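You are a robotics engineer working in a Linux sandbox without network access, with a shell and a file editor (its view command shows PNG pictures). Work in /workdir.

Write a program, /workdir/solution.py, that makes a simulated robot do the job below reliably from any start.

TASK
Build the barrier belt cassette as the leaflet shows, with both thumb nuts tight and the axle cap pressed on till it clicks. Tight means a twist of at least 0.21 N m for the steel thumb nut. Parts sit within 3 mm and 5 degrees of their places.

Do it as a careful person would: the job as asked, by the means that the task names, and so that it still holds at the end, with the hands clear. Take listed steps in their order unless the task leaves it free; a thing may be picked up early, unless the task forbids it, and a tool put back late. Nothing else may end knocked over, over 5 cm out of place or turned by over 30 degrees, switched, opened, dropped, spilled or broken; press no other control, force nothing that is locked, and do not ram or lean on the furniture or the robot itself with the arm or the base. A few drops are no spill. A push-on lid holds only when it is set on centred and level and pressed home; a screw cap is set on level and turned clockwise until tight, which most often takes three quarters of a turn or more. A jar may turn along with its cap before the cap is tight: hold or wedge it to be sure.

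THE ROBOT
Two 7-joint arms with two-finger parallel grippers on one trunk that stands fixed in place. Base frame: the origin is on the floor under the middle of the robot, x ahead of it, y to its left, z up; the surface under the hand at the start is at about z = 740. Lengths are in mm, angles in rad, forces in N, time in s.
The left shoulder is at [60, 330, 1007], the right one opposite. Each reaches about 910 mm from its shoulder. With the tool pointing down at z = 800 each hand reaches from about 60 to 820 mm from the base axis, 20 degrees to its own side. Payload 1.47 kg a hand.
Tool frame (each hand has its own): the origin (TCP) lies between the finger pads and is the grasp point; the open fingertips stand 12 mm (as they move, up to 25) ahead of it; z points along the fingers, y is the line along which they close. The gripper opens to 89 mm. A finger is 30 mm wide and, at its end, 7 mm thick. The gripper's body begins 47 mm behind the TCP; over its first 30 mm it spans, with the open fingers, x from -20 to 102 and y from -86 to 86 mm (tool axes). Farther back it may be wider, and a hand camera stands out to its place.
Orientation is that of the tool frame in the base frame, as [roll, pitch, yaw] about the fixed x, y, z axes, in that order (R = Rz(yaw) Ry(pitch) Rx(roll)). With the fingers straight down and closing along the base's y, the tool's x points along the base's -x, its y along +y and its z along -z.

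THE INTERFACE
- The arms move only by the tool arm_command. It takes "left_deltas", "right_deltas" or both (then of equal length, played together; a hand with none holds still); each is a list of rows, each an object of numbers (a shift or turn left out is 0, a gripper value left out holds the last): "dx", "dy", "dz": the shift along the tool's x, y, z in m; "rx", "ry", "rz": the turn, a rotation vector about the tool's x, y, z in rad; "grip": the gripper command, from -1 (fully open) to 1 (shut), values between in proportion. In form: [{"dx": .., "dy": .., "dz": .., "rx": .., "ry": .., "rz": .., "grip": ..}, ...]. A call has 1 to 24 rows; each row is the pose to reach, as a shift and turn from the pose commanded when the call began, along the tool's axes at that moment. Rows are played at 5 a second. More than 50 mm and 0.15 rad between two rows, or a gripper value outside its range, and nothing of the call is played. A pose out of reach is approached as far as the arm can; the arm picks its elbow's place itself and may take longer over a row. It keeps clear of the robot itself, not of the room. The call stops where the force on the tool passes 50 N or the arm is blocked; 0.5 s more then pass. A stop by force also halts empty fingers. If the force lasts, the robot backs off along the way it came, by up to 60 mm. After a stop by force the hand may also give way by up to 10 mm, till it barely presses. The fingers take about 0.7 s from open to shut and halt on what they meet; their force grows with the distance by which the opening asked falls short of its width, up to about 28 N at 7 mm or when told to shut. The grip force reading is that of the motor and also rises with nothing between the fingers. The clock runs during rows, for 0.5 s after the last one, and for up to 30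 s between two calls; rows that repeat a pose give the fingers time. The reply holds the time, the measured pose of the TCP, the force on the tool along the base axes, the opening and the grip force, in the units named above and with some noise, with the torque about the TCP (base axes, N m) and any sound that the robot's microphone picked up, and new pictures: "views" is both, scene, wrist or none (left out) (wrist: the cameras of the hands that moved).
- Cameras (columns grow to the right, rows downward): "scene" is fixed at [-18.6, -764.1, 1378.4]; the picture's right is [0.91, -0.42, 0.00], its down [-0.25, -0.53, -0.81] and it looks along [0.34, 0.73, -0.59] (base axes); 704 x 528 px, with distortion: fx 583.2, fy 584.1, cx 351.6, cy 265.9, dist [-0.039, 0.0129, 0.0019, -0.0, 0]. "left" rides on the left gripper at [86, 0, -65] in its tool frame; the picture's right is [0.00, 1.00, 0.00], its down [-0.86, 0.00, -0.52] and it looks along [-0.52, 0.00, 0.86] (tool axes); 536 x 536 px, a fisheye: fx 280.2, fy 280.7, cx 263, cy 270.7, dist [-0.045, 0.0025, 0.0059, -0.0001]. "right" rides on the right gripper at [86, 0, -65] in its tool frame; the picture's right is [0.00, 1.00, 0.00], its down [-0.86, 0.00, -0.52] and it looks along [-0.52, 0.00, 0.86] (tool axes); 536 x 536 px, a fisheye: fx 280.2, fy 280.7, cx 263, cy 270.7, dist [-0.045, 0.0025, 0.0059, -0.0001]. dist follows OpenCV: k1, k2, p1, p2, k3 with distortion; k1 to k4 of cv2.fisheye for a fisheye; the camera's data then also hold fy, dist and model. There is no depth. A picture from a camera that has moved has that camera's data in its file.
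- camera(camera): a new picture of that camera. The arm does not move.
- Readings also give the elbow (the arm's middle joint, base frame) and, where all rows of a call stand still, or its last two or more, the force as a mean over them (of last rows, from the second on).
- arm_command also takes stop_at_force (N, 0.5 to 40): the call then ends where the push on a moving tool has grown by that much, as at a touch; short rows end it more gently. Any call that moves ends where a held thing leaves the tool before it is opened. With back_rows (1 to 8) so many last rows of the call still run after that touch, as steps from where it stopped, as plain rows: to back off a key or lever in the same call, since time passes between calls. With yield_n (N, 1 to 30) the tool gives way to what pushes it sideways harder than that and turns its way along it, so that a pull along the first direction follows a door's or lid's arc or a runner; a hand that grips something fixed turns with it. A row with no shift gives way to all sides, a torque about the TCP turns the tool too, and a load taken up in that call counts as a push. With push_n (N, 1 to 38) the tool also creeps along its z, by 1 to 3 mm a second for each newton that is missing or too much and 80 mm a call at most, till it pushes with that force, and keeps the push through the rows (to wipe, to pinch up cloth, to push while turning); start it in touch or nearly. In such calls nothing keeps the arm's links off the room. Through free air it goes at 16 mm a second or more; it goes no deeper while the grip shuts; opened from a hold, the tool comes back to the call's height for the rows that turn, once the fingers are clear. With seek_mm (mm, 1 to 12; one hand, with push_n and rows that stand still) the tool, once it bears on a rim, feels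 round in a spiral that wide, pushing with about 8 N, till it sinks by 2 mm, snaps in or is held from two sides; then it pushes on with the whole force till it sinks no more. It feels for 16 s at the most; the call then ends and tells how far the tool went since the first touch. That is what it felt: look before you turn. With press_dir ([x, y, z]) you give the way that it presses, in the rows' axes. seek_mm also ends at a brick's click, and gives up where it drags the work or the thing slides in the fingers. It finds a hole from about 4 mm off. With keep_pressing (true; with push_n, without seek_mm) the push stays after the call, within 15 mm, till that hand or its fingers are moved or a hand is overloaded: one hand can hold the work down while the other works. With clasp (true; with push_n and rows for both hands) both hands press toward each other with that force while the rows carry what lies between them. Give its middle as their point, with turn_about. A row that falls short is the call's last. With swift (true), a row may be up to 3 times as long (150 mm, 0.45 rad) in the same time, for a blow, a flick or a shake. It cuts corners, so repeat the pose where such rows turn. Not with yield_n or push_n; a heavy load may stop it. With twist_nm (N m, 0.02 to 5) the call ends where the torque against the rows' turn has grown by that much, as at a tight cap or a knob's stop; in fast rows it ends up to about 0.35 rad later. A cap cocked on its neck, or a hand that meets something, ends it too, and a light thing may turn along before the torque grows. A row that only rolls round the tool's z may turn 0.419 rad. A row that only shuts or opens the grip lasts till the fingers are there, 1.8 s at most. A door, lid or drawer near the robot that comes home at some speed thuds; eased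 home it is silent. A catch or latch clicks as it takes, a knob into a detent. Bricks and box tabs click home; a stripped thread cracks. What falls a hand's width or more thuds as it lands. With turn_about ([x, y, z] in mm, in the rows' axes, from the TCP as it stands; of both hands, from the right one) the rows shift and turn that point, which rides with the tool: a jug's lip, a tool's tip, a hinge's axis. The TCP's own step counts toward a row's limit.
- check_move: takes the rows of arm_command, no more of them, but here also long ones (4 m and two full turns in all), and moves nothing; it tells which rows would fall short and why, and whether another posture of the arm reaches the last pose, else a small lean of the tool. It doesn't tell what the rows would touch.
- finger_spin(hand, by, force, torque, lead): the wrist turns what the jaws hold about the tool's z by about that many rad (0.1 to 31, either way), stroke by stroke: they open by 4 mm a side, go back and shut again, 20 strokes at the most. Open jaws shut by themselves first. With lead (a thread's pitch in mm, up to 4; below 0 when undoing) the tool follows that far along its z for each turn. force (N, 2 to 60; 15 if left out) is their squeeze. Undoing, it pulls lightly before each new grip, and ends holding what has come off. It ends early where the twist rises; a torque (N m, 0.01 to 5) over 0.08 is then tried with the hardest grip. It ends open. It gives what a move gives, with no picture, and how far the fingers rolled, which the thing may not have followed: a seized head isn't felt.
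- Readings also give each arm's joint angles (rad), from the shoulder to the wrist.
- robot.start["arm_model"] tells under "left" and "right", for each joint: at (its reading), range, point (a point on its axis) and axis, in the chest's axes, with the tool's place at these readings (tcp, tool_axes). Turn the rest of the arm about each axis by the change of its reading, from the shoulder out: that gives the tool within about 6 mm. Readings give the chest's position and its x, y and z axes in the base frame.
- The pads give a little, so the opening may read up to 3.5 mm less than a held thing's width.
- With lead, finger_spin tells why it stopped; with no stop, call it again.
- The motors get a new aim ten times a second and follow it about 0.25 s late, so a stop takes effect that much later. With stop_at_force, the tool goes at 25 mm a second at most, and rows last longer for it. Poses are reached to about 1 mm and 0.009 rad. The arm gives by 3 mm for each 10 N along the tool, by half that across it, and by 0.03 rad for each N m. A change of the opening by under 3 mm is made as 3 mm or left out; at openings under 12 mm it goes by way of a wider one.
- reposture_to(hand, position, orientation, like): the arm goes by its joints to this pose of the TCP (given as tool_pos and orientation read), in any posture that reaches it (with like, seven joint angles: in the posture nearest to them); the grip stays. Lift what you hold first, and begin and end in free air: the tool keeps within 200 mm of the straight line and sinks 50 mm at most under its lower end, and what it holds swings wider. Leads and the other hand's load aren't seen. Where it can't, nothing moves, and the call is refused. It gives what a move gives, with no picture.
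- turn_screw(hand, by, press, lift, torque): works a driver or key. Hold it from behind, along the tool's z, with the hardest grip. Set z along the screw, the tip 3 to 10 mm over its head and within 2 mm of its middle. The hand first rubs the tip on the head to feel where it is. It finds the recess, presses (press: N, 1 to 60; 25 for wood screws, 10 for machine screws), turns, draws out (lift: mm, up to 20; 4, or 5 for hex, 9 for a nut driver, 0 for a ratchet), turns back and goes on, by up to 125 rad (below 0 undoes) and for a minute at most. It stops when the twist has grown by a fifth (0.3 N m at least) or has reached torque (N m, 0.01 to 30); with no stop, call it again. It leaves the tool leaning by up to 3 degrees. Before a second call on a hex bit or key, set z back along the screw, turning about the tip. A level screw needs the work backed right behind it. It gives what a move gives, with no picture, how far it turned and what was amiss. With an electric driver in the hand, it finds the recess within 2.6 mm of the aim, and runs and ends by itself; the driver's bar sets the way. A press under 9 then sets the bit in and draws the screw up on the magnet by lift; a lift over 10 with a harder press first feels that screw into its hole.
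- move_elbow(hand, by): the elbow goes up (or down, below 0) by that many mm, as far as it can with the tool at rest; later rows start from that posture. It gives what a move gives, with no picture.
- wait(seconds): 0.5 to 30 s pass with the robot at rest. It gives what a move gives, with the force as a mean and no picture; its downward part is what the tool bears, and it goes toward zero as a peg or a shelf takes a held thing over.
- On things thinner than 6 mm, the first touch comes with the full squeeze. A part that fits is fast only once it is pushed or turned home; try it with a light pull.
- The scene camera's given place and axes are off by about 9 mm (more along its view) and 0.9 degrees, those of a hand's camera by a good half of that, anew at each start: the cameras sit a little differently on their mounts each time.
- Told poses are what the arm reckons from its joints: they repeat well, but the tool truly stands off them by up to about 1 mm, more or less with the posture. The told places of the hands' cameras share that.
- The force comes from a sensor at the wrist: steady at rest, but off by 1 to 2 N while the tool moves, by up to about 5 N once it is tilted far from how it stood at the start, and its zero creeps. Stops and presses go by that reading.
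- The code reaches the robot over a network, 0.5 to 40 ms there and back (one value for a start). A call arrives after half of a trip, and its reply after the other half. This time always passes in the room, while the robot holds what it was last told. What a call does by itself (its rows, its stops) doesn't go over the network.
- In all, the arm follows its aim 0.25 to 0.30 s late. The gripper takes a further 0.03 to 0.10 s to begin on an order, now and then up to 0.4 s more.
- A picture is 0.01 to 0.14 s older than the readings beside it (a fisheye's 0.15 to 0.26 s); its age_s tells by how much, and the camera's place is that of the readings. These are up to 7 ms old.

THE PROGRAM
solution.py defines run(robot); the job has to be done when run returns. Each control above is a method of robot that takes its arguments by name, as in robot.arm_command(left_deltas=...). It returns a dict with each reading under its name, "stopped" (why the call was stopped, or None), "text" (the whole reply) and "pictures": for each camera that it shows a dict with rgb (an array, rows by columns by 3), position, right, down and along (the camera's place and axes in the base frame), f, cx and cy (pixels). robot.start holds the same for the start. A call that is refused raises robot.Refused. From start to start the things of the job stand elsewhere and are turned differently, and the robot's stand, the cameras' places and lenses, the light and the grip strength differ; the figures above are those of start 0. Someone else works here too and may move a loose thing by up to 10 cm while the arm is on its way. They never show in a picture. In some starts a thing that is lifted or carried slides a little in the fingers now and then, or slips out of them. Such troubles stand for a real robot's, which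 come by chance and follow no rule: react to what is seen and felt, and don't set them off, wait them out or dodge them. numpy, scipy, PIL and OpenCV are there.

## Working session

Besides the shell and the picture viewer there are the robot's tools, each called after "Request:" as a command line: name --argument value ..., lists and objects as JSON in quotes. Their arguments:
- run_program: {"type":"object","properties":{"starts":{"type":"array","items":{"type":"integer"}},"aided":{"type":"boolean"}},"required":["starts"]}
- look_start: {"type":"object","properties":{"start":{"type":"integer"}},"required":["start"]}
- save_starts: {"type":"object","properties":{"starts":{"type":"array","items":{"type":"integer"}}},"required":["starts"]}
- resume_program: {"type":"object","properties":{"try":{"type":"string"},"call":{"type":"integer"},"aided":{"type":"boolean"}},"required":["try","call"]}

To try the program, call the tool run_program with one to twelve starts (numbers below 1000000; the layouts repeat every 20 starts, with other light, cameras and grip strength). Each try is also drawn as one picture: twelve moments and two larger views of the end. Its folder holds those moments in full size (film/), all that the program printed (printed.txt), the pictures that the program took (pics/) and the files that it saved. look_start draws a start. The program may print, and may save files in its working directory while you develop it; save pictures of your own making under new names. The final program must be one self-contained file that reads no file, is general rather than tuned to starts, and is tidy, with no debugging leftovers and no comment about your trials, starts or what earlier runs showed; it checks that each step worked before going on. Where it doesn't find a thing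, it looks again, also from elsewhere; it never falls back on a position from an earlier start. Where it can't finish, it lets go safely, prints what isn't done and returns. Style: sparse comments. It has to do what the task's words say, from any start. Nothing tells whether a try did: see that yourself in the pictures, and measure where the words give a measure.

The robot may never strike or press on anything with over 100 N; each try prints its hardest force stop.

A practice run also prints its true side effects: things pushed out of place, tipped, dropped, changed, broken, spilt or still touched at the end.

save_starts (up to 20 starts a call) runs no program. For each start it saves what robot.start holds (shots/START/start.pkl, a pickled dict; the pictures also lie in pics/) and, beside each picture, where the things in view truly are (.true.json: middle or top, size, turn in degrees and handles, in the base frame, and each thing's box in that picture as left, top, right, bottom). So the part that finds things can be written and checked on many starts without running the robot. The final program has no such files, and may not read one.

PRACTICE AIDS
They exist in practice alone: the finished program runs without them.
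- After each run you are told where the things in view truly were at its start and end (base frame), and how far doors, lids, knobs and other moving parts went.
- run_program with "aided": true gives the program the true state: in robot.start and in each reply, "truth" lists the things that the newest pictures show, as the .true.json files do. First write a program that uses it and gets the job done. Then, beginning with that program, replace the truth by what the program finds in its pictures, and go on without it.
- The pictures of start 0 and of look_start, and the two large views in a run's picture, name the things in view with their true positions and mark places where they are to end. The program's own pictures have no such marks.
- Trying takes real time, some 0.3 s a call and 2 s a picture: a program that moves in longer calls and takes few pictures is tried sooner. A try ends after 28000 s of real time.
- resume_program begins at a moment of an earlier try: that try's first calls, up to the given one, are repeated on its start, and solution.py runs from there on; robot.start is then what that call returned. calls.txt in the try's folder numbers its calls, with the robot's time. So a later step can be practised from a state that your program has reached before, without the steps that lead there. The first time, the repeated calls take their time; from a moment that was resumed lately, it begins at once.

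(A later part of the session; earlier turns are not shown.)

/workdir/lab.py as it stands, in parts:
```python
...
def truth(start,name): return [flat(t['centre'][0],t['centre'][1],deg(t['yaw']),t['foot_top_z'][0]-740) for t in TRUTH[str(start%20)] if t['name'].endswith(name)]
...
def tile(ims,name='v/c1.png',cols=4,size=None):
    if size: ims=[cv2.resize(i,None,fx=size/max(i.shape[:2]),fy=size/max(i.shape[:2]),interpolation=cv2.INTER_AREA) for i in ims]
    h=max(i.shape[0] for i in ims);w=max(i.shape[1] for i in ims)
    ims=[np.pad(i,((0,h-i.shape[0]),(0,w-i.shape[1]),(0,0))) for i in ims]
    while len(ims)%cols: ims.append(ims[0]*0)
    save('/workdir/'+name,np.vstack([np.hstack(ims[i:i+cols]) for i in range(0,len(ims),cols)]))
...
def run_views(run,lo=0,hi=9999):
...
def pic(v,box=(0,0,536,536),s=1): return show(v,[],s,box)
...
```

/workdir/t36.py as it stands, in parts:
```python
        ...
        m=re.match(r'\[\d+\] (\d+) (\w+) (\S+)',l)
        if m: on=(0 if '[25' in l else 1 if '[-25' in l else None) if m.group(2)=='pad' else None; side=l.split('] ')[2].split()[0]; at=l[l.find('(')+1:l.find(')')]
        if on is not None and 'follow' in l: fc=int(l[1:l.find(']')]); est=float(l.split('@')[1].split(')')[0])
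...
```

View /workdir/v/c1.png

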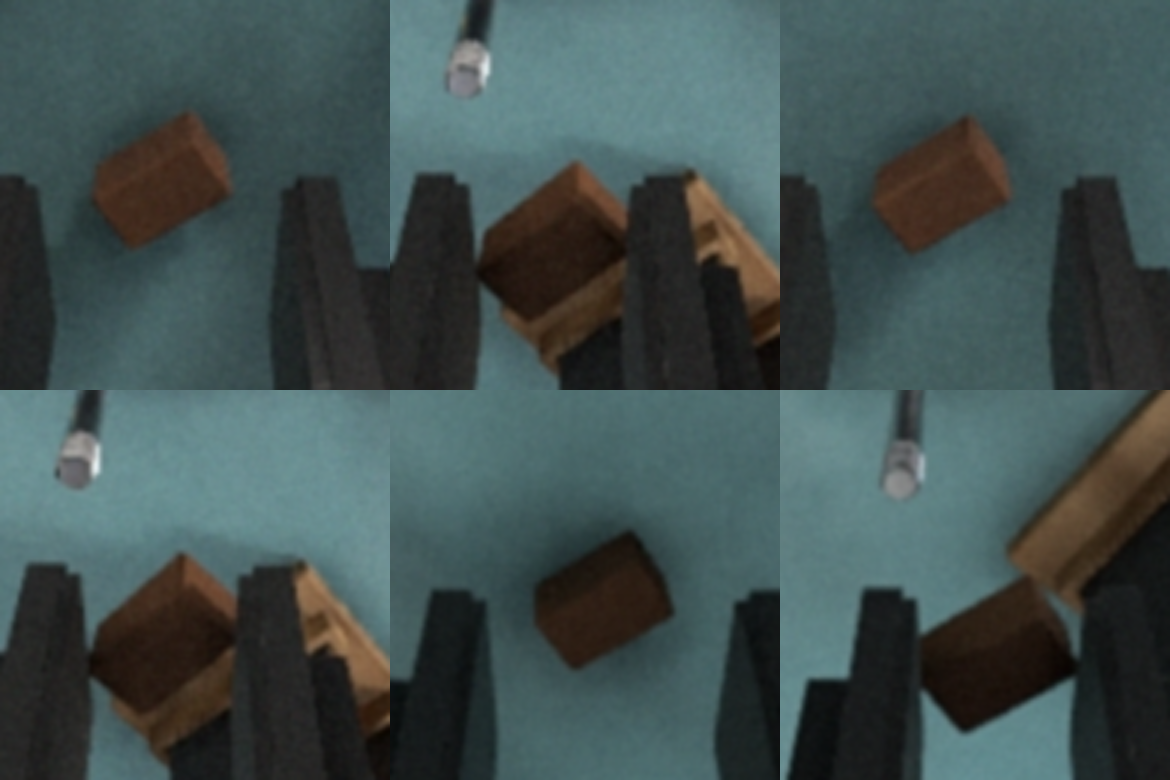

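```bash
cd /workdir && sed -i "s/side=l.split('\] ')\[2\].split()\[0\]/side='left' if ' left ' in l else 'right'/" t36.py && python3 t36.py | tail -n +19; for r in 021_start9:91:99 025_start19:194:201 019_start4:100:140; do IFS=: read a b c <<<$r; echo $a; awk -v b=$b -v c=$c '$1>=b && $1<=c' runs/$a/trace.txt | cut -c1-110 | head -24; done; grep -n "pad\|gripped\|held" runs/019_start4/log.txt | cut -c1-130 | head -20
```

```text
022_start14 99 pad 0 left 324.6 -347.3 0.0 @109.9 sup 0.97 twist 0 tilt 0 yawerr [0.0] gap 23.1
022_start17 67 pad 1 right 417.1 -130.9 0.0 @142.5 sup 0.89 twist 1 tilt 1 yawerr [0.5] gap 23.0
022_start17 97 pad 0 right 329.6 -93.0 0.0 @44.3 sup 1. twist -1 tilt 0 yawerr [0.4] gap 23.0
022_start2 67 pad 0 right 476.5 -194.1 0.0 @-86.7 sup 0.9 twist -1 tilt 0 yawerr [0.4] gap 23.0
022_start2 146 pad 1 right 340.7 -659.6 0.0 @-23.3 sup 1. twist 0 tilt 0 yawerr [0.0] gap 23.0
022_start20 67 pad 0 right 315.4 -426.1 0.0 @177.6 sup 0.86 twist 0 tilt 0 yawerr [0.1] gap 23.2
022_start20 97 pad 1 right 463.3 -429.9 0.0 @-71.3 sup 1. twist 1 tilt 0 yawerr [-1.0] gap 23.2
022_start20 106 pad 1 right 463.3 -429.9 0.0 @-71.3 sup 1. twist 1 tilt 0 yawerr [-1.0] gap 23.2
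022_start21 68 pad 1 right 307.9 -381.6 0.0 @-18.2 sup 1. twist 1 tilt 0 yawerr [-0.5] gap 23.2
022_start21 125 pad 0 right 496.1 -111.4 0.0 @-133.7 sup 1. twist -1 tilt 0 yawerr [-0.1] gap 23.2
022_start3 67 pad 0 right 482.8 -63.9 0.0 @178.6 sup 0.97 twist -0 tilt 0 yawerr [0.0] gap 23.2
022_start3 97 pad 1 right 380.0 -321.5 0.0 @34.1 sup 0.83 twist -1 tilt 0 yawerr [0.5] gap 23.2
022_start4 66 pad 1 left 211.8 -84.8 0.0 @-172.6 sup 1. twist 0 tilt 1 yawerr [-0.6] gap 23.1
022_start4 97 pad 0 left 260.8 -137.9 0.0 @16.1 sup 1. twist 0 tilt 0 yawerr [0.2] gap 23.1
022_start9 66 pad 0 left 318.9 -45.5 0.0 @57.2 sup 1. twist 0 tilt 0 yawerr [0.4] gap 23.0
022_start9 98 pad 1 right 269.9 34.7 0.0 @-98.3 sup 0.9 twist -0 tilt 1 yawerr [-0.1] gap 23.0
025_start0 108 pad 0 right 400.7 -440.0 0.0 @173.7 sup 1. twist -0 tilt 1 yawerr [0.5] gap 23.2
025_start0 138 pad 1 right 465.5 -428.0 0.0 @-71.8 sup 1. twist 1 tilt 0 yawerr [-0.8] gap 23.2
025_start1 68 pad 1 right 307.4 -381.0 0.0 @-22.3 sup 0.97 twist 1 tilt 0 yawerr [-0.9] gap 23.0
025_start1 98 pad 0 right 548.1 -134.3 0.0 @-133.8 sup 1. twist 0 tilt 0 yawerr [-0.3] gap 23.0
025_start10 109 pad 0 right 235.8 -285.6 0.0 @30.5 sup 1. twist -1 tilt 0 yawerr [0.2] gap 23.2
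025_start10 140 pad 1 right 402.5 -105.3 0.0 @106.9 sup 0.97 twist 0 tilt 0 yawerr [0.3] gap 23.2
025_start12 67 pad 0 right 481.1 -123.1 0.0 @176.4 sup 0.93 twist 0 tilt 0 yawerr [-0.2] gap 23.2
025_start12 97 pad 1 right 372.8 -402.6 0.0 @118.1 sup 0.93 twist 0 tilt 0 yawerr [-0.1] gap 23.2
025_start15 67 pad 0 right 344.8 -359.0 0.0 @32.9 sup 1. twist 0 tilt 0 yawerr [-0.2] gap 23.0
025_start15 97 pad 1 right 718.9 -379.0 0.0 @-28.2 sup 1. twist -0 tilt 0 yawerr [-0.3] gap 23.0
025_start16 170 pad 0 right 479.7 -439.5 0.0 @84.1 sup 0.9 twist -0 tilt 0 yawerr [0.0] gap 23.1
025_start16 200 pad 1 right 259.0 -425.0 0.0 @-60.9 sup 1. twist 1 tilt 0 yawerr [-0.4] gap 23.1
025_start18 66 pad 0 left 474.0 116.2 0.0 @104.0 sup 1. twist -1 tilt 0 yawerr [0.0] gap 23.2
025_start18 97 pad 1 right 379.4 -82.5 0.0 @76.8 sup 0.97 twist -0 tilt 0 yawerr [-0.2] gap 23.2
025_start19 67 pad 0 right 411.1 -469.6 0.0 @22.0 sup 0.66 twist 0 tilt 0 yawerr [1.0] gap 23.2
025_start19 97 pad 1 right 346.5 -111.9 0.0 @6.7 sup 0.54 twist 9 tilt 4 yawerr [0.1] gap 22.9
025_start19 154 pad 1 right 346.5 -111.9 0.0 @6.7 sup 0.5 twist 12 tilt 11 yawerr [0.1] gap 22.9
025_start19 201 pad 1 right 440.3 -519.9 0.0 @15.6 sup 0.39 twist 13 tilt 4 yawerr [0.0] gap 22.3
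025_start5 67 pad 1 right 335.2 -359.5 0.0 @73.2 sup 0.97 twist 0 tilt 0 yawerr [-0.5] gap 23.2
025_start5 132 pad 0 right 461.1 -480.4 0.0 @16.2 sup 1. twist -1 tilt 0 yawerr [0.5] gap 23.2
025_start6 67 pad 0 right 419.9 -176.4 0.0 @-153.3 sup 0.86 twist -0 tilt 0 yawerr [0.4] gap 23.2
025_start6 248 pad 1 left 499.6 339.6 0.0 @116.1 sup 1. twist 0 tilt 0 yawerr [0.0] gap 23.2
025_start8 66 pad 1 left 342.6 -14.8 0.0 @-23.2 sup 1. twist 0 tilt 0 yawerr [0.5] gap 23.0
021_start9
91 right camera t145.3 [273.1  36.3  53. ] gap 32.8 F [0.  0.  0.1] T [ 0.01 -0.01  0.  ] [ 0.79  0.25  0.23  
92 right arm_command t147.4 [273.4  36.5  34.8] gap 32.8 F [-0.2 -0.2  0.1] T [ 0.03 -0.03 -0.02] [ 0.79  0.29
93 right arm_command t148.9 [273.4  36.5  35. ] gap 23.0 F [-0.1 -0.1  0.2] T [ 0.02 -0.02 -0.01] [ 0.79  0.29
94 right arm_command t150.3 [273.1  36.5  64.8] gap 22.7 F [ 0.  -0.2 -0.2] T [ 0.03 -0.01 -0.01] [ 0.78  0.23
95 right arm_command t151.8 [273.7  35.7 199.5] gap 22.7 F [0.1 0.1 0. ] T [ 0.    0.   -0.01] [ 0.74 -0.    0
96 right arm_command t157.5 [ 477.6 -178.6  200.3] gap 22.7 F [0.2 0.2 0.2] T [-0.02  0.03 -0.01] [ 0.27 -0.16
97 right arm_command t158.2 [ 477.5 -178.7  200. ] gap 22.7 F [-0.1  0.   0.1] T [ 0.01 -0.01 -0.02] [ 0.27 -0
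98 right arm_command t159.0 [ 477.5 -178.7  200.1] gap 22.7 F [-0.2 -0.4  0.2] T [ 0.06 -0.02 -0.01] [ 0.27 -0
99 right camera t159.0 [ 477.5 -178.7  200.1] gap 22.7 F [-0.2 -0.4  0.2] T [ 0.06 -0.02 -0.01] [ 0.27 -0.16  
025_start19
194 right camera t290.9 [ 437.1 -517.8   52.8] gap 32.8 F [-0.5  0.   0.2] T [ 0.02 -0.09  0.02] [-0.29  0.1  
195 right arm_command t293.0 [ 437.2 -518.1   34.6] gap 32.8 F [-0.4  0.3  0.4] T [-0.03 -0.06  0.  ] [-0.3   
196 right arm_command t294.2 [ 437.2 -518.1   34.7] gap 23.2 F [-0.2  0.3  0.6] T [-0.02 -0.04  0.01] [-0.3   
197 right arm_command t295.6 [ 436.9 -517.9   64.6] gap 23.2 F [-0.3  0.2  0.1] T [-0.03 -0.06  0.01] [-0.29  
198 right arm_command t297.1 [ 437.  -518.2  200.1] gap 22.3 F [-0.2  0.2  0. ] T [-0.01 -0.04  0.  ] [-0.29 -
199 right arm_command t300.3 [ 407.7 -114.6  198.7] gap 22.3 F [-0.2 -0.1  0. ] T [ 0.02 -0.03  0.01] [ 0.31 -
200 right arm_command t301.1 [ 407.8 -114.8  198.7] gap 22.3 F [-0.3  0.  -0.2] T [ 0.02 -0.06  0.01] [ 0.31 -
201 right camera t301.1 [ 407.8 -114.8  198.7] gap 22.3 F [-0.3  0.  -0.2] T [ 0.02 -0.06  0.01] [ 0.31 -0.29 
019_start4
100 left arm_command t160.6 [ 256.4 -136.2  260.5] gap 32.8 F [-0.3 -0.1 -0.4] T [ 0.02 -0.06  0.  ] [ 0.92  0
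101 left reposture_to t162.2 [ 176.7 -168.7  310.1] gap 32.8 F [ 0.2  0.1 -0.2] T [ 0.01  0.03 -0.01] [ 1.36  
102 left arm_command t163.6 [ 177.4 -168.7  309.9] gap 88.4 F [-0.2 -0.1 -0.2] T [ 0.02 -0.03  0.  ] [ 1.36  0
103 left arm_command t164.4 [ 177.4 -168.7  309.9] gap 88.4 F [-0.2 -0.2 -0.2] T [ 0.04 -0.03  0.  ] [ 1.36  0
104 left camera t164.4 [ 177.4 -168.7  309.9] gap 88.4 F [-0.2 -0.2 -0.2] T [ 0.04 -0.03  0.  ] [ 1.36  0.12 -
105 left reposture_to t168.4 [389.4 505.5 400.3] gap 88.9 F [ 0.1 -0.1 -0.4] T [0.01 0.01 0.  ] [-0.46 -0.32 -
106 right reposture_to t171.4 [ 306.3 -211.2  210.6] gap 28.9 F [ 0.2 -0.6 -0.6] T [0.1  0.02 0.02] [ 0.78 -0.
107 right arm_command t172.5 [ 306.3 -211.2  210.6] gap 32.8 F [ 0.3 -0.5 -0.4] T [0.08 0.05 0.02] [ 0.78 -0.9
108 right arm_command t173.3 [ 306.3 -211.2  210.6] gap 32.8 F [ 0.1 -0.6 -0.2] T [0.09 0.02 0.02] [ 0.78 -0.9
109 right camera t173.3 [ 306.3 -211.2  210.6] gap 32.8 F [ 0.1 -0.6 -0.2] T [0.09 0.02 0.02] [ 0.78 -0.91 -0.
110 right arm_command t180.6 [ 305.8 -211.8   52.1] gap 32.8 F [ 0.1 -0.2 -0.4] T [0.04 0.02 0.01] [ 0.7  -0.4
111 right arm_command t181.4 [ 305.7 -211.9   52. ] gap 32.8 F [ 0.4 -0.5 -0.5] T [0.08 0.06 0.02] [ 0.7  -0.4
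112 right camera t181.4 [ 305.7 -211.9   52. ] gap 32.8 F [ 0.4 -0.5 -0.5] T [0.08 0.06 0.02] [ 0.7  -0.4  -0.
113 right arm_command t183.4 [ 306.3 -211.5   34.3] gap 32.8 F [ 0.  -0.2 -0.3] T [0.04 0.01 0.01] [ 0.7  -0.2
114 right arm_command t184.6 [ 306.2 -211.5   34.4] gap 23.1 F [ 0.1 -0.3 -0.2] T [0.05 0.   0.01] [ 0.7  -0.2
115 right arm_command t186.1 [ 305.9 -211.    65.1] gap 23.1 F [ 0.1 -0.6 -0.5] T [0.09 0.02 0.01] [ 0.7  -0.4
116 right arm_command t187.8 [ 306.2 -210.7  200.1] gap 23.1 F [ 0.3 -0.5 -0.8] T [0.08 0.03 0.01] [ 0.77 -0.8
117 right arm_command t193.2 [396.4 106.7 200. ] gap 23.1 F [-0.1 -0.3 -0.6] T [0.05 0.   0.  ] [ 0.81  0.44  
118 right arm_command t193.9 [396.3 106.5 200.1] gap 23.1 F [-0.1 -0.6 -0.6] T [ 0.09  0.   -0.01] [ 0.81  0.4
119 right camera t193.9 [396.3 106.5 200.1] gap 23.1 F [-0.1 -0.6 -0.6] T [ 0.09  0.   -0.01] [ 0.81  0.44  0.
120 right arm_command t195.4 [359.2  71.6 177. ] gap 22.9 F [ 0.2 -0.4 -0.9] T [0.05 0.04 0.  ] [ 0.8   0.28  
121 right arm_command t200.7 [359.2  71.3  64. ] gap 22.9 F [ 0.2 -0.6 -0.2] T [ 0.09  0.04 -0.01] [ 0.81  0.4
122 right arm_command t202.3 [358.2  69.2  53.1] gap 22.9 F [ 0.1 -0.7 -0.6] T [ 0.1   0.03 -0.01] [ 0.81  0.4
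123 right arm_command t203.6 [358.2  69.3  53.3] gap 22.9 F [ 0.4 -0.7 -0.3] T [ 0.1   0.06 -0.02] [ 0.81  0.4
5:[51] 0 pad [25.  0.] right (211.8 -84.7 0.0 @-171.7) rolls [162. 255.] 76.20
8:[62]   gripped 23.10 [ 0.1  0.  -0.2]
9:[64]     true brake pad [212.0, -86.0, 911.0] [905.0, 918.0] yaw -171.00 tilt 0
10:[65]     true brake pad [397.0, -23.0, 912.0] [905.0, 919.0] yaw -96.00 tilt 0
11:[66]     true brake pad [397.0, -23.0, 912.0] [905.0, 919.0] yaw -96.00 tilt 0
12:[67]     true brake pad [397.0, -23.0, 912.0] [905.0, 919.0] yaw -96.00 tilt 0
13:[67]   held [-0.12 -0.14  0.02 -0.   -0.07  0.05] [0.93]
16:[68]     true brake pad [358.0, 14.0, 890.0] [884.0, 897.0] yaw -89.00 tilt 0
24:[83] 1 pad [-25.   0.] left (260.8 -137.9 0.0 @16.2) rolls [230. 100.] 133.90
27:[94]   gripped 23.10 [-0.1 -0.2 -0.1]
28:[96]     > arm_command heard: thud stopped in row 5 (left hand): the held thing left the tool
31:[104]   looked over [('panel', array([ 353., -301.]), 2.7), ('pad', array([ 309., -210.]), 2.6), ('drum', array([ 367., -142.])
33:[104] 1 pad [-25.   0.] right (309.3 -209.6 0.0 @76.2) rolls [197.   5.] 164.40
36:[114]   gripped 23.10 [ 0.1 -0.3 -0.2]
37:[116]     true brake pad [310.0, -208.0, 912.0] [906.0, 919.0] yaw -104.00 tilt 180
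38:[117]     true brake pad [393.0, 103.0, 912.0] [905.0, 919.0] yaw 91.00 tilt 180
39:[118]     true brake pad [393.0, 103.0, 912.0] [906.0, 919.0] yaw 91.00 tilt 180
40:[119]     true brake pad [393.0, 103.0, 912.0] [906.0, 919.0] yaw 91.00 tilt 180
41:[119]   held [ 0.26  0.12  0.02 -0.01 -0.07 -0.01] [1.]
44:[120]     true brake pad [356.0, 68.0, 889.0] [882.0, 897.0] yaw 102.00 tilt 176Traceback (most recent call last):
  File "/workdir/t36.py", line 19, in <module>
    q=[t for t in T[fc] if 'pad' in t['name'] and np.hypot(*(np.array(t['centre'][:2])-np.array(V[fc][3])[:2,3]))<15]
                  ~^^^^
KeyError: 172
```

```bash
cd /workdir && ./tr 025_start13 0 190 | head -50; cat > t37.py <<'E'
from lab import *
vs=run_views('025_start13',60,200)
print(list(vs))
k=list(vs)
tile([pic(vs[c],(100,100,436,436),1) for c in k[2:14]],cols=4)
for l in open('runs/025_start13/truth.txt'):
    c,t=eval(l)
    if c in k[2:30:3]: print(c,[(x['centre'],x['yaw'],x['tilt']) for x in t if 'pad' in x['name'] or 'base' in x['name']])
E
python3 t37.py
```

```text
== runs/025_start13
[65]   DROP pad (416.1 -143.8 199.8 @-99.0) (-46.7 21.8 199.8 @143.9)
[66]     > arm_command heard: thud
[67]   trouble dropped (415.8 -143.8 199.9 @-98.8) 0.00 [-0.26 -0.08  0.26]
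[67]   TROUBLE dropped (415.8 -143.8 199.9 @-98.8) 0.00 [-0.1 -0.2 -0.3]
[86]   found pad [449.58 -99.95  18.75] up [-0. -0.  1.] 0.85 [ 0.9   0.86  1.    1.    4.    1.   11.49]
[86]   rescue right -85.07 (459.1 -107.5 37.7 @-38.4) tilt 60.00 width 19.62 rest [-0. -0.  1.] push None room -2.15
[90]   TROUBLE the way to it is blocked (460.0 -108.3 107.1 @-38.0) 28.10 [ 1.3 -0.4  0.9]
[109]   found pad [ 449.33 -100.21   18.75] up [ 0. -0.  1.] 0.85 [ 0.9   0.91  1.    1.    4.    1.   11.32]
[109]   rescue left -111.54 (468.2 -75.3 31.5 @52.9) tilt 60.00 width 11.42 rest [0. 0. 1.] push None room -2.04
[114]   TROUBLE the way to it is blocked (468.5 -76.6 106.1 @53.0) 19.60 [ 0.5 -1.   0.2]
[133]   found pad [ 450.   -100.62   18.75] up [-0. -0.  1.] 0.83 [ 0.88  0.86  1.    1.    4.    1.   11.3 ]
[133]   rescue right -121.42 (459.3 -101.8 38.0 @172.7) tilt -45.00 width 21.66 rest [ 0. -0.  1.] push None room -2.75
[139]   TROUBLE the way to it is blocked (458.5 -102.6 114.2 @172.8) 29.20 [-1.3 -1.1  1.5]
[158]   found pad [ 449.29 -100.08   18.75] up [0. 0. 1.] 0.84 [ 0.88  0.86  1.    1.    4.    1.   10.71]
[158]   rescue right -154.44 (465.2 -111.5 37.2 @-35.7) tilt 60.00 width 19.62 rest [0. 0. 1.] push None room -1.48
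[165]   TROUBLE the fingers met something (465.2 -111.5 42.5 @-35.9) 28.10 [0.7 0.2 0.1]
[199]   found pad [ 559.07 -333.91    8.02] up [0.97 0.06 0.22] 0.61 [0.71 0.99 1.   1.   3.   0.   1.59]
[213]   found pad [ 555.71 -331.75    5.71] up [0.01 1.   0.  ] 0.60 [0.64 1.   1.   1.   3.   1.   3.19]
[241]   found pad [449.38 -99.55  17.71] up [ 0.83 -0.56  0.  ] 0.94 [ 1.    0.84  1.    1.    4.    1.   11.66]
[241]   rescue right -149.86 (462.4 -108.4 36.4 @145.8) tilt -45.00 width 19.62 rest [0. 0. 1.] push None room -2.86
[245]   TROUBLE the way to it is blocked (462.6 -109.3 104.6 @145.5) 27.10 [1.6 0.1 0.4]
[264]   found pad [449.2  -99.19  18.75] up [0. 0. 1.] 0.87 [ 0.92  0.93  1.    1.    4.    1.   10.88]
[264]   rescue right -180.93 (468.1 -74.3 31.5 @52.8) tilt 60.00 width 11.42 rest [ 0. -0.  1.] push None room -2.56
[267]     > arm_command right OOR: row 11 (row 11: the arm is stretched; short by 1.0 mm and 0.122 rad)
[267]   TROUBLE the way to it is blocked (466.7 -74.7 258.9 @52.8) 19.90 [1.4 0.6 0.4]
[271]     > arm_command right OOR: row 3 (row 3: the arm is stretched; short by 6.0 mm and 0.0 rad)
[271]   back off the hand caught on something (465.0 -76.2 267.7 @52.9) 19.90
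[287]   found pad [449.65 -99.42  18.75] up [-0.  0.  1.] 0.81 [ 0.85  0.88  1.    1.    4.    1.   10.56]
[287]   rescue right -139.58 (435.3 -121.3 35.8 @-123.3) tilt 15.00 width 11.42 rest [-0.  0.  1.] push None room -3.02
[291]   TROUBLE the way to it is blocked (435.8 -121.5 87.5 @-123.6) 19.20 [-0.1 -0.5 -0.1]
[310]   found pad [449.17 -99.34  18.75] up [0. 0. 1.] 0.82 [ 0.86  0.82  1.    1.    4.    1.   10.85]
[310]   rescue left -191.10 (458.5 -100.5 38.0 @172.6) tilt -45.00 width 21.66 rest [-0. -0.  1.] push None room -2.89
[314]     > arm_command left OOR: row 7 (row 7: the arm is stretched; short by 0.0 mm and 0.105 rad)
[314]   TROUBLE the way to it is blocked (457.6 -101.1 259.7 @172.6) 29.20 [ 0.7 -0.5 -0.6]
[318]     > arm_command left OOR: row 3 (row 3: the arm is stretched; short by 6.0 mm and 0.0 rad)
[318]   back off the hand caught on something (455.1 -99.3 268.9 @172.6) 29.20
[334]   found pad [449.52 -99.85  18.75] up [-0. -0.  1.] 0.89 [ 0.95  0.83  1.    1.    4.    1.   11.12]
[334]   rescue right -179.34 (454.7 -113.0 34.7 @-68.7) tilt 60.00 width 21.66 rest [-0.  0.  1.] push None room -2.92
[340]   TROUBLE the way to it is blocked (455.2 -112.1 126.6 @-68.6) 29.50 [ 0.4  0.  -0.2]
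[359]   found pad [449.   -99.35  18.75] up [0. 0. 1.] 0.81 [ 0.86  0.84  1.    1.    4.    1.   11.32]
[359]   rescue left -185.93 (467.6 -74.3 31.5 @53.4) tilt 60.00 width 11.42 rest [-0. -0.  1.] push None room -1.93
[364]   TROUBLE the way to it is blocked (467.5 -74.2 106.7 @53.5) 19.60 [ 0.1 -0.1  1. ]
[383]   found pad [449.76 -99.84  18.75] up [-0. -0.  1.] 0.80 [ 0.84  0.87  1.    1.    4.    1.   10.6 ]
[383]   rescue left -193.35 (433.2 -120.2 35.8 @50.8) tilt -15.00 width 11.42 rest [ 0. -0.  1.] push None room -3.10
[388]   TROUBLE the way to it is blocked (434.2 -120.4 53.8 @51.0) 19.90 [ 0.2 -0.5  0.6]
    raise Stuck(f'the {kind} does not go into its place')
<run_path>.Stuck: the pad does not go into its place

[60, 69, 77, 80, 83, 86, 92, 100, 103, 106, 109, 116, 124, 127, 130, 133, 141, 149, 152, 155, 158, 164, 167, 176, 179, 182, 185, 190, 193, 196, 199]
77 [([413.0, -92.0, 809.0], 117.0, 0), ([449.0, -101.0, 758.0], 155.0, 90), ([388.0, -203.0, 747.0], 52.0, 0)]
86 [([413.0, -92.0, 809.0], 117.0, 0), ([449.0, -101.0, 758.0], 155.0, 90), ([388.0, -203.0, 747.0], 52.0, 0)]
103 [([413.0, -92.0, 809.0], 117.0, 0), ([449.0, -101.0, 758.0], -160.0, 90), ([388.0, -203.0, 747.0], 52.0, 0)]
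116 [([413.0, -92.0, 809.0], 117.0, 0), ([449.0, -101.0, 758.0], -78.0, 90), ([388.0, -203.0, 747.0], 52.0, 0)]
130 [([413.0, -92.0, 809.0], 117.0, 0), ([449.0, -101.0, 758.0], -160.0, 90), ([388.0, -203.0, 747.0], 52.0, 0)]
149 [([413.0, -92.0, 809.0], 117.0, 0), ([449.0, -101.0, 758.0], -160.0, 90), ([388.0, -203.0, 747.0], 52.0, 0)]
158 [([413.0, -92.0, 809.0], 117.0, 0), ([449.0, -101.0, 758.0], -160.0, 90), ([388.0, -203.0, 747.0], 52.0, 0)]
176 [([413.0, -91.0, 809.0], 117.0, 0), ([449.0, -100.0, 758.0], -159.0, 90), ([388.0, -203.0, 747.0], 52.0, 0)]
185 [([413.0, -91.0, 809.0], 117.0, 0), ([449.0, -100.0, 758.0], -159.0, 90), ([388.0, -203.0, 747.0], 52.0, 0)]
196 [([413.0, -91.0, 809.0], 117.0, 0), ([449.0, -100.0, 758.0], -159.0, 90), ([388.0, -203.0, 747.0], 52.0, 0)]
```

View /workdir/v/c1.png

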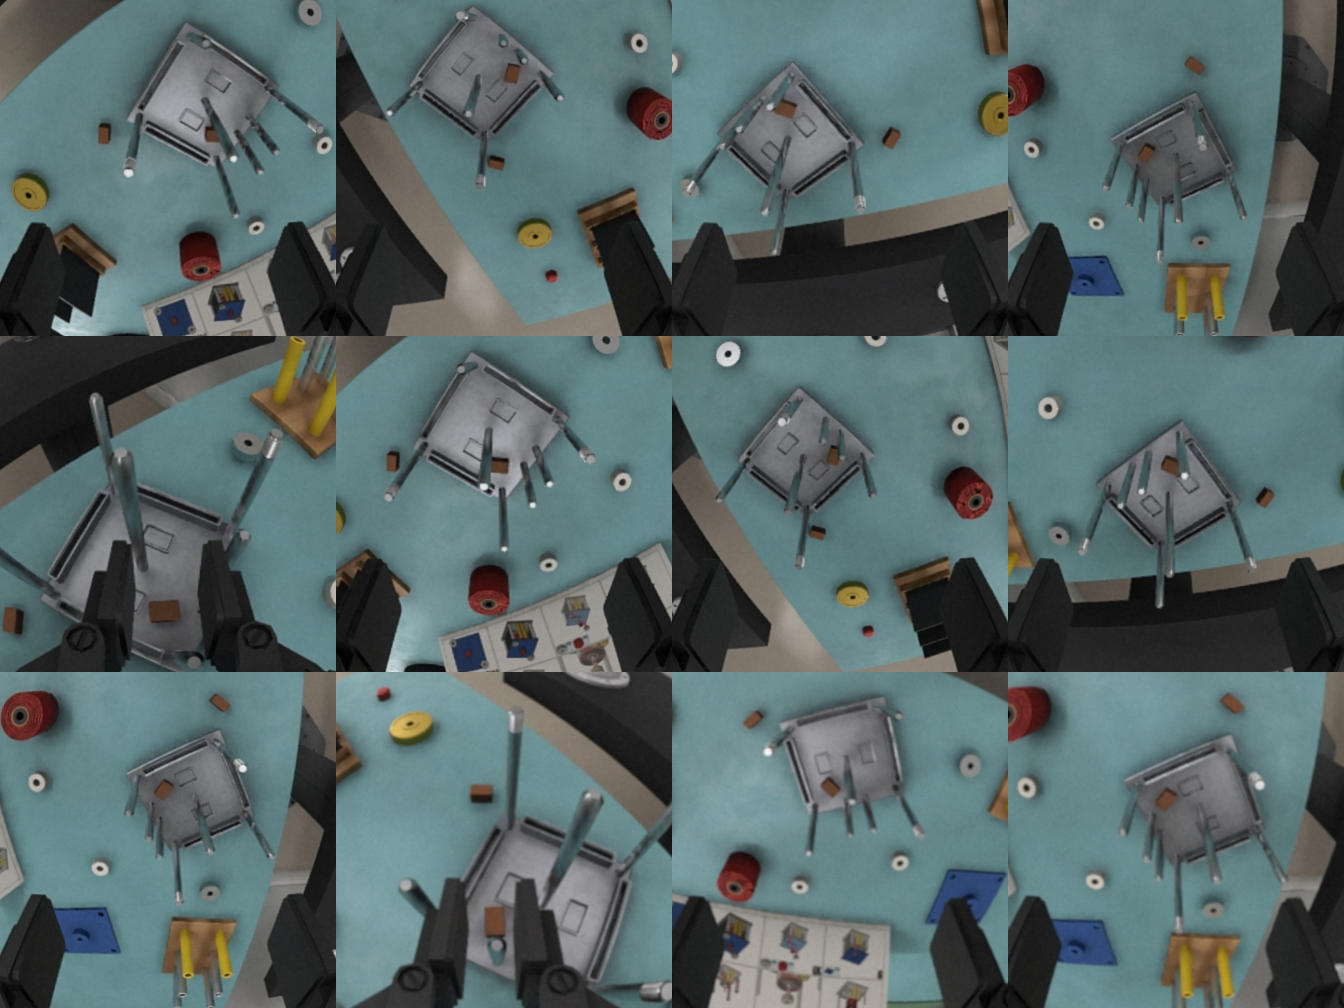

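```bash
cd /workdir && ./tr 025_start16 586 190 | head -24; ./tr 025_start0 557 190 | head -24; ./tr 025_start8 564 190 | grep -v "found.* 0\.[0-4][0-9] \[" | head -70; cat lab2.py
```

```text
== runs/025_start16
[600]   DROP panel (394.0 -73.4 261.9 @167.2) (-52.9 0.3 261.3 @-90.0)
[601]     > arm_command heard: thud
[602]   trouble dropped (394.1 -74.3 262.3 @167.2) 0.00 [-0.35 -0.64 -0.2 ]
[602]   TROUBLE dropped (394.1 -74.3 262.3 @167.2) 0.00 [-0.2  0.7  0.2]
[634]   found panel [399.65 -18.19   1.91] up [-0.22 -0.98  0.  ] 0.89 [ 0.95  1.    1.    1.    4.    1.   -0.37]
[634]   rescue left 28.02 (406.0 10.1 18.8 @77.3) tilt -0.00 width 73.42 rest [-0. -1.  0.] push None room 5.60
[645]   set down -9.12 (490.1 304.9 1.9 @179.6) (486.2 287.5 19.3 @77.3)
[650]   touched 0.20 [-0.44 -1.03 -0.1 ]
[670]   found panel [481.61 260.22   1.91] up [-0.22 -0.98  0.  ] 0.94 [ 1.    1.    1.    1.    4.    1.   -0.67]
[670]   rescue left 31.58 (481.6 260.2 19.3 @77.6) tilt -0.00 width 73.42 rest [-0. -1.  0.] push None room 50.00
[681]   set down -0.47 (489.9 304.9 1.9 @-108.2) (480.1 260.6 19.7 @77.6)
[686]   touched -0.20 [-0.26 -1.17 -0.1 ]
[706]   found panel [481.37 260.01   1.91] up [-0.22 -0.98  0.  ] 0.94 [ 1.    1.    1.    1.    4.    1.   -0.56]
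[706]   rescue left 31.61 (481.4 260.0 19.3 @77.6) tilt -0.00 width 73.42 rest [-0. -1.  0.] push None room 50.00
[717]   set down -0.46 (489.9 304.9 1.9 @-140.5) (479.9 259.4 19.4 @77.6)
[722]   touched 0.10 [-0.65 -1.09 -0.2 ]
[742]   found panel [481.76 259.4    1.91] up [-0.21 -0.98  0.  ] 0.94 [ 1.    1.    1.    1.    4.    1.   -0.82]
[742]   rescue left 31.60 (481.8 259.4 19.3 @77.8) tilt -0.00 width 73.42 rest [0. 1. 0.] push None room 50.00
[753]   set down -0.48 (489.7 305.0 1.9 @-7.1) (479.9 259.5 19.7 @77.8)
[758]   touched -0.00 [-0.23 -1.08 -0.4 ]
[778]   found panel [480.7  259.06   1.91] up [-0.21 -0.98  0.  ] 0.94 [ 1.    1.    1.    1.    4.    1.   -0.71]
[778]   rescue left 31.60 (480.7 259.1 19.3 @78.0) tilt -0.00 width 73.42 rest [-0. -1.  0.] push None room 50.00
[789]   set down -0.48 (489.6 305.0 1.9 @-159.0) (480.0 260.0 19.8 @78.0)
== runs/025_start0
[571]   DROP panel (437.6 -206.0 260.8 @-174.9) (-236.9 -49.4 260.9 @94.3)
[572]     > arm_command heard: thud
[573]   trouble dropped (437.7 -206.0 260.8 @-174.9) 0.00 [ 0.13 -0.29  0.4 ]
[573]   TROUBLE dropped (437.7 -206.0 260.8 @-174.9) 0.00 [ 0.1  0.3 -0.4]
[591]   found panel [ 444.37 -204.12   15.25] up [ 0.02 -0.96  0.29] 0.73 [ 0.82  1.    1.    1.    4.    0.   -0.68]
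[591]   rescue right 20.14 (444.5 -209.8 31.6 @-88.9) tilt -0.00 width 73.42 rest [-0.    0.96  0.29] push None room 6.34
[601]   set down -13.90 (537.7 -97.3 1.8 @-59.0) (494.9 -123.1 31.1 @-148.9)
[606]   touched -0.10 [ 0.1  -0.76  0.2 ]
[640]   found panel [ 499.93 -119.96    1.91] up [-0.86 -0.52  0.  ] 0.94 [ 1.    1.    1.    1.    4.    1.   -0.69]
[640]   rescue right 22.85 (495.0 -122.9 18.8 @-148.9) tilt -0.00 width 73.42 rest [0. 1. 0.] push None room 17.90
[650]   set down -9.31 (539.4 -96.3 1.9 @2.2) (495.1 -123.0 18.5 @-148.9)
[655]   touched 0.50 [ 0.31 -0.51  0.2 ]
[689]   found panel [ 500.13 -119.71    1.91] up [-0.86 -0.51  0.  ] 0.94 [ 1.    1.    1.    1.    4.    1.   -0.61]
[689]   rescue right 22.87 (495.2 -122.7 18.8 @-149.2) tilt -0.00 width 73.42 rest [-0. -1.  0.] push None room 17.53
[697]   TROUBLE the grip missed (498.5 -120.4 28.1 @-149.1) 0.00 [ 0.1  1.4 14.1]
[731]   found panel [ 507.27 -120.16    1.91] up [-0.85 -0.52  0.  ] 0.94 [ 1.    1.    1.    1.    4.    1.   -0.42]
[731]   rescue right 22.67 (502.3 -123.2 18.8 @-148.6) tilt -0.00 width 73.42 rest [0. 1. 0.] push None room 10.77
[739]   TROUBLE the grip missed (505.1 -120.4 28.1 @-148.6) 0.00 [-1.6  0.7 14.5]
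[773]   found panel [ 504.52 -105.36    1.91] up [0.86 0.51 0.  ] 0.94 [ 1.    1.    1.    1.    4.    1.   -0.62]
[773]   rescue right 20.90 (504.5 -105.4 19.3 @-149.3) tilt -0.00 width 73.42 rest [ 0. -1.  0.] push None room 8.90
[781]   TROUBLE the grip missed (507.6 -103.6 28.2 @-149.4) 0.00 [ 1.7  1.4 12.6]
[815]   found panel [ 513.9  -108.32    1.91] up [-0.85 -0.52  0.  ] 0.94 [ 1.    1.    1.    1.    4.    1.   -0.59]
[815]   rescue right 22.57 (494.1 -120.4 19.3 @-148.7) tilt -0.00 width 73.42 rest [0. 1. 0.] push None room 19.04
== runs/025_start8
[578]   DROP panel (441.5 38.9 260.0 @178.7) (-17.8 54.2 260.3 @96.9)
[580]     > arm_command heard: thud
[580]   trouble dropped (441.5 38.7 260.2 @178.7) 0.00 [-0.12 -0.8   0.3 ]
[580]   TROUBLE dropped (441.5 38.7 260.2 @178.7) 0.00 [-0.1  0.8 -0.3]
[763]   found panel [ 567.14 -330.21   58.47] up [ 0.03 -0.06  1.  ] 0.55 [ 0.76  1.    1.    0.95  2.    0.   11.98]
[847]   found panel [ 555.8  -332.76    4.26] up [ 0.26 -0.97  0.02] 0.61 [0.71 0.78 1.   1.   3.   0.   3.81]
[875]   found panel [ 555.98 -332.69    4.63] up [ 0.26 -0.96  0.06] 0.58 [0.66 0.79 1.   1.   4.   0.   2.05]
[933]   rescue right 1.86 (550.0 -311.0 21.5 @-75.1) tilt -15.00 width 73.44 rest [-0.  0. -1.] push None room 0.12
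[942]   TROUBLE the fingers met something (551.6 -311.6 29.2 @-75.4) 82.10 [-0.6  0.3  3. ]
[1004]   found panel [ 567.05 -330.8    59.11] up [ 0.05 -0.05  1.  ] 0.63 [ 0.85  1.    1.    0.97  2.    0.   11.39]
[1004]   rescue right 49.44 (568.3 -333.1 66.5 @118.7) tilt -0.00 width 72.91 rest [-0.  0.  1.] push None room 4.50
[1014]   set down 0.00 (555.5 -284.9 12.0 @14.9) (556.3 -286.5 66.5 @120.0)
[1039]   TROUBLE it does not go in (558.5 -286.5 84.1 @119.7) 72.70 [-0.5  0.7  0.1]
[1073]   found panel [ 549.1  -246.81   17.14] up [ 0.14 -0.94  0.31] 0.84 [ 0.94  1.    1.    1.    4.    0.   -0.23]
[1073]   rescue right 59.83 (549.1 -246.6 32.8 @-80.8) tilt -45.00 width 74.24 rest [ 0.  0. -1.] push None room 7.04
[1083]   set down -10.70 (555.5 -284.9 104.0 @14.9) (551.1 -270.0 53.6 @106.4)
[1115]   found panel [ 555.5  -284.42   58.  ] up [0. 0. 1.] 1 0
[1122]   TROUBLE it is no longer there (585.9 -327.5 142.7 @-164.8) 14.00 [-0.2  0.3  0.1]
[1211]   found panel [ 554.92 -289.16   13.91] up [-0.96 -0.27  0.  ] 0.59 [0.62 0.69 1.   1.   4.   1.   9.04]
[1446]   rescue right -99.63 (512.0 -301.1 26.1 @15.5) tilt -15.00 width 73.42 rest [-0. -0.  1.] push None room -1.87
[1455]   TROUBLE the fingers met something (513.0 -302.0 40.2 @15.5) 82.10 [-0.7  0.7  2.3]
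[1489]   found panel [ 555.98 -286.78   59.67] up [0.03 0.08 1.  ] 0.63 [ 0.76  0.99  1.    0.98  3.    0.   10.18]
[1489]   rescue right -170.02 (603.0 -259.5 42.0 @-88.3) tilt -35.00 width 0 rest [0. 0. 1.] push [-83.96  -2.49   0.  ] room -1.10
[1497]   pushed [-83.92  -2.69  -0.06] [-0.3  0.1  0.2]
[1531]   found panel [ 556.94 -388.81   58.  ] up [0. 0. 1.] 1 0
[1535]   TROUBLE it is no longer there (555.9 -284.4 210.3 @-164.6) 14.80 [ 0.1  0.  -0.4]
[1568]   found panel [ 484.47 -311.48   58.  ] up [0. 0. 1.] 1 0
[1593]   rescue right 97.44 (619.1 -371.4 101.5 @-165.1) tilt -0.00 width 3.82 rest [0. 0. 1.] push None room 17.36
[1602]   TROUBLE the grip missed (618.9 -371.8 101.4 @-165.0) 0.00 [ 0.   0.9 -0.3]
[1621]   found panel [ 551.19 -382.86   58.  ] up [-0. -0.  1.] 0.73 [ 0.86  0.99  1.    1.    2.    1.   12.74]
[1621]   rescue right 91.98 (564.5 -397.0 94.5 @-47.3) tilt -0.00 width 73.42 rest [0. 0. 1.] push None room 5.47
[1629]   TROUBLE the grip missed (564.5 -397.4 94.4 @-47.4) 0.00 [-0.1  0.3 -0.6]
[1718]   found panel [ 540.68 -376.85    1.91] up [0.73 0.68 0.  ] 0.63 [0.68 0.71 1.   1.   3.   1.   3.97]
[1718]   rescue right -150.08 (515.3 -400.4 21.4 @42.9) tilt -15.00 width 73.42 rest [ 0.  0. -1.] push None room -3.03
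[1722]   TROUBLE the way to it is blocked (515.7 -400.2 56.1 @43.0) 81.70 [0.1 0.6 0.3]
[1812]   found panel [ 542.11 -375.14   13.91] up [0.73 0.68 0.  ] 0.72 [0.82 0.65 1.   1.   3.   1.   9.96]
[1812]   rescue right 73.41 (509.6 -405.5 25.9 @-137.0) tilt 45.00 width 73.42 rest [-0.  0. -1.] push None room 11.33
[1816]   TROUBLE the way to it is blocked (510.4 -405.3 44.9 @-136.9) 82.10 [ 0.8 -0.1  0.2]
[1878]   found panel [ 547.33 -379.73   58.16] up [ 0.02 -0.02  1.  ] 0.55 [ 0.64  0.87  1.    1.    3.    0.   12.94]
[2140]   rescue right 51.56 (560.8 -393.0 70.4 @133.4) tilt -15.00 width 73.42 rest [-0. -0.  1.] push None room 3.78
[2152]   set down 0.00 (555.5 -284.9 12.0 @14.9) (551.8 -270.9 71.3 @-75.1)
[2183]   found panel [ 570.52 -235.68    1.91] up [0.07 1.   0.  ] 0.94 [ 1.    1.    1.    1.    4.    1.   -0.31]
[2183]   rescue right 67.95 (572.9 -201.1 21.4 @-93.9) tilt -15.00 width 73.42 rest [-0.  0.  1.] push None room 35.39
[2193]   set down 0.00 (568.7 -333.2 12.0 @15.2) (563.5 -314.1 92.7 @105.2)
[2219]   TROUBLE it does not go in (565.4 -315.8 107.9 @104.9) 74.20 [-2.2 -0.9  0. ]
[2253]   found panel [ 622.94 -348.92   14.31] up [-0.72  0.7   0.01] 0.85 [0.96 1.   1.   1.   4.   0.   1.16]
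[2253]   rescue right -118.54 (652.8 -409.8 29.0 @105.9) tilt 20.00 width 0 rest [0. 0. 1.] push [-28.54 100.01   0.  ] room 12.02
[2262]   pushed [-28.43  99.6   -0.33] [-0.8 -0.3  0.1]
[2282]   found panel [ 589.15 -267.58    1.91] up [-0.6  0.8  0. ] 0.94 [ 1.    1.    1.    1.    4.    1.   -0.42]
[2282]   rescue right -4.80 (554.4 -221.1 17.9 @126.7) tilt -0.00 width 73.42 rest [-0. -1.  0.] push None room 5.68
[2293]   set down -12.54 (534.6 -94.3 1.9 @-115.9) (546.9 -197.9 18.1 @-83.3)
[2299]   touched 0.10 [ 0.52 -0.94 -0.7 ]
[2319]   found panel [ 540.15 -138.65    1.91] up [ 0.11 -0.99  0.  ] 0.94 [ 1.    1.    1.    1.    4.    1.   -0.38]
[2319]   rescue right 67.95 (544.1 -173.1 21.4 @96.6) tilt -15.00 width 73.42 rest [-0. -0.  1.] push None room 26.16
[2329]   set down 0.00 (568.7 -333.2 12.0 @15.2) (563.5 -314.3 92.6 @105.2)
[2375]   found panel [ 569.81 -334.03   58.  ] up [-0.  0.  1.] 0.88 [ 0.93  1.    1.    1.    4.    1.   12.32]
[2379]   TROUBLE it is no longer there (548.6 -380.4 210.3 @-137.2) 14.40 [-1.   0.4  0.3]
    return self.plan_rescue(thing)
  File "solution.py", line 1433, in plan_rescue
    raise Stuck(f'the {thing.kind} lies where the hand cannot get at it')
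<run_path>.Stuck: the panel lies where the hand cannot get at it

from lab import *
import glob
import lab;exec(open("/workdir/src/e_job.py").read(),lab.__dict__);from lab import *
def log(*items):
    print(' '.join('(%.1f %.1f %.1f @%.1f)'%(*i[:3,3],np.degrees(yaw_of(i))) if isinstance(i,np.ndarray) and i.shape==(4,4) else '%.2f'%i if isinstance(i,float) else str(i) for i in items))
class R:
    start={f'{s}_{n}':v for s in ('left','right') for n,v in (('tool_pos',[400,0,1000]),('orientation',[3.14,0,0]),('finger_gap',88))}
def job_at(run,done):
    s=pickle.load(open(glob.glob(f'/workdir/runs/{run}/state{done:02d}.pkl')[0],'rb'));job=Job(R);b=job.bench
    for a,m in zip(job.arms,s['mounts']): a.mount,a.aside,a.wall=(*m,450)[:3]
    job.busy,b.base,b.clutter=job.arms[s['busy']],s['base'],s['clutter'].astype(float)
    b.table,b.stands=s['table'],[(Shape([Solid(*x) for x in sh],[]),p) for sh,p in s['stands']]
    b.things=[Thing(*t) for t in s['things']];b.todo=[STEPS[i] for i in s['left']]
    for i,step in enumerate(STEPS):
        if i not in s['left']: b.built+=SHAPES[step.kind].moved(step.seat)
    return job
def lay(kind,rot,x=400,y=0,z=0):
    sh=WHOLE_SHAPES[kind];p=shift(x,y)@rot@shift(*-middle_of(sh));return Thing(kind,raised(p,z-lowest(sh,p)))
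tl=lambda t:np.degrees(np.arctan2(t[2,0],-t[2,2])).round()
lab.log=log
```

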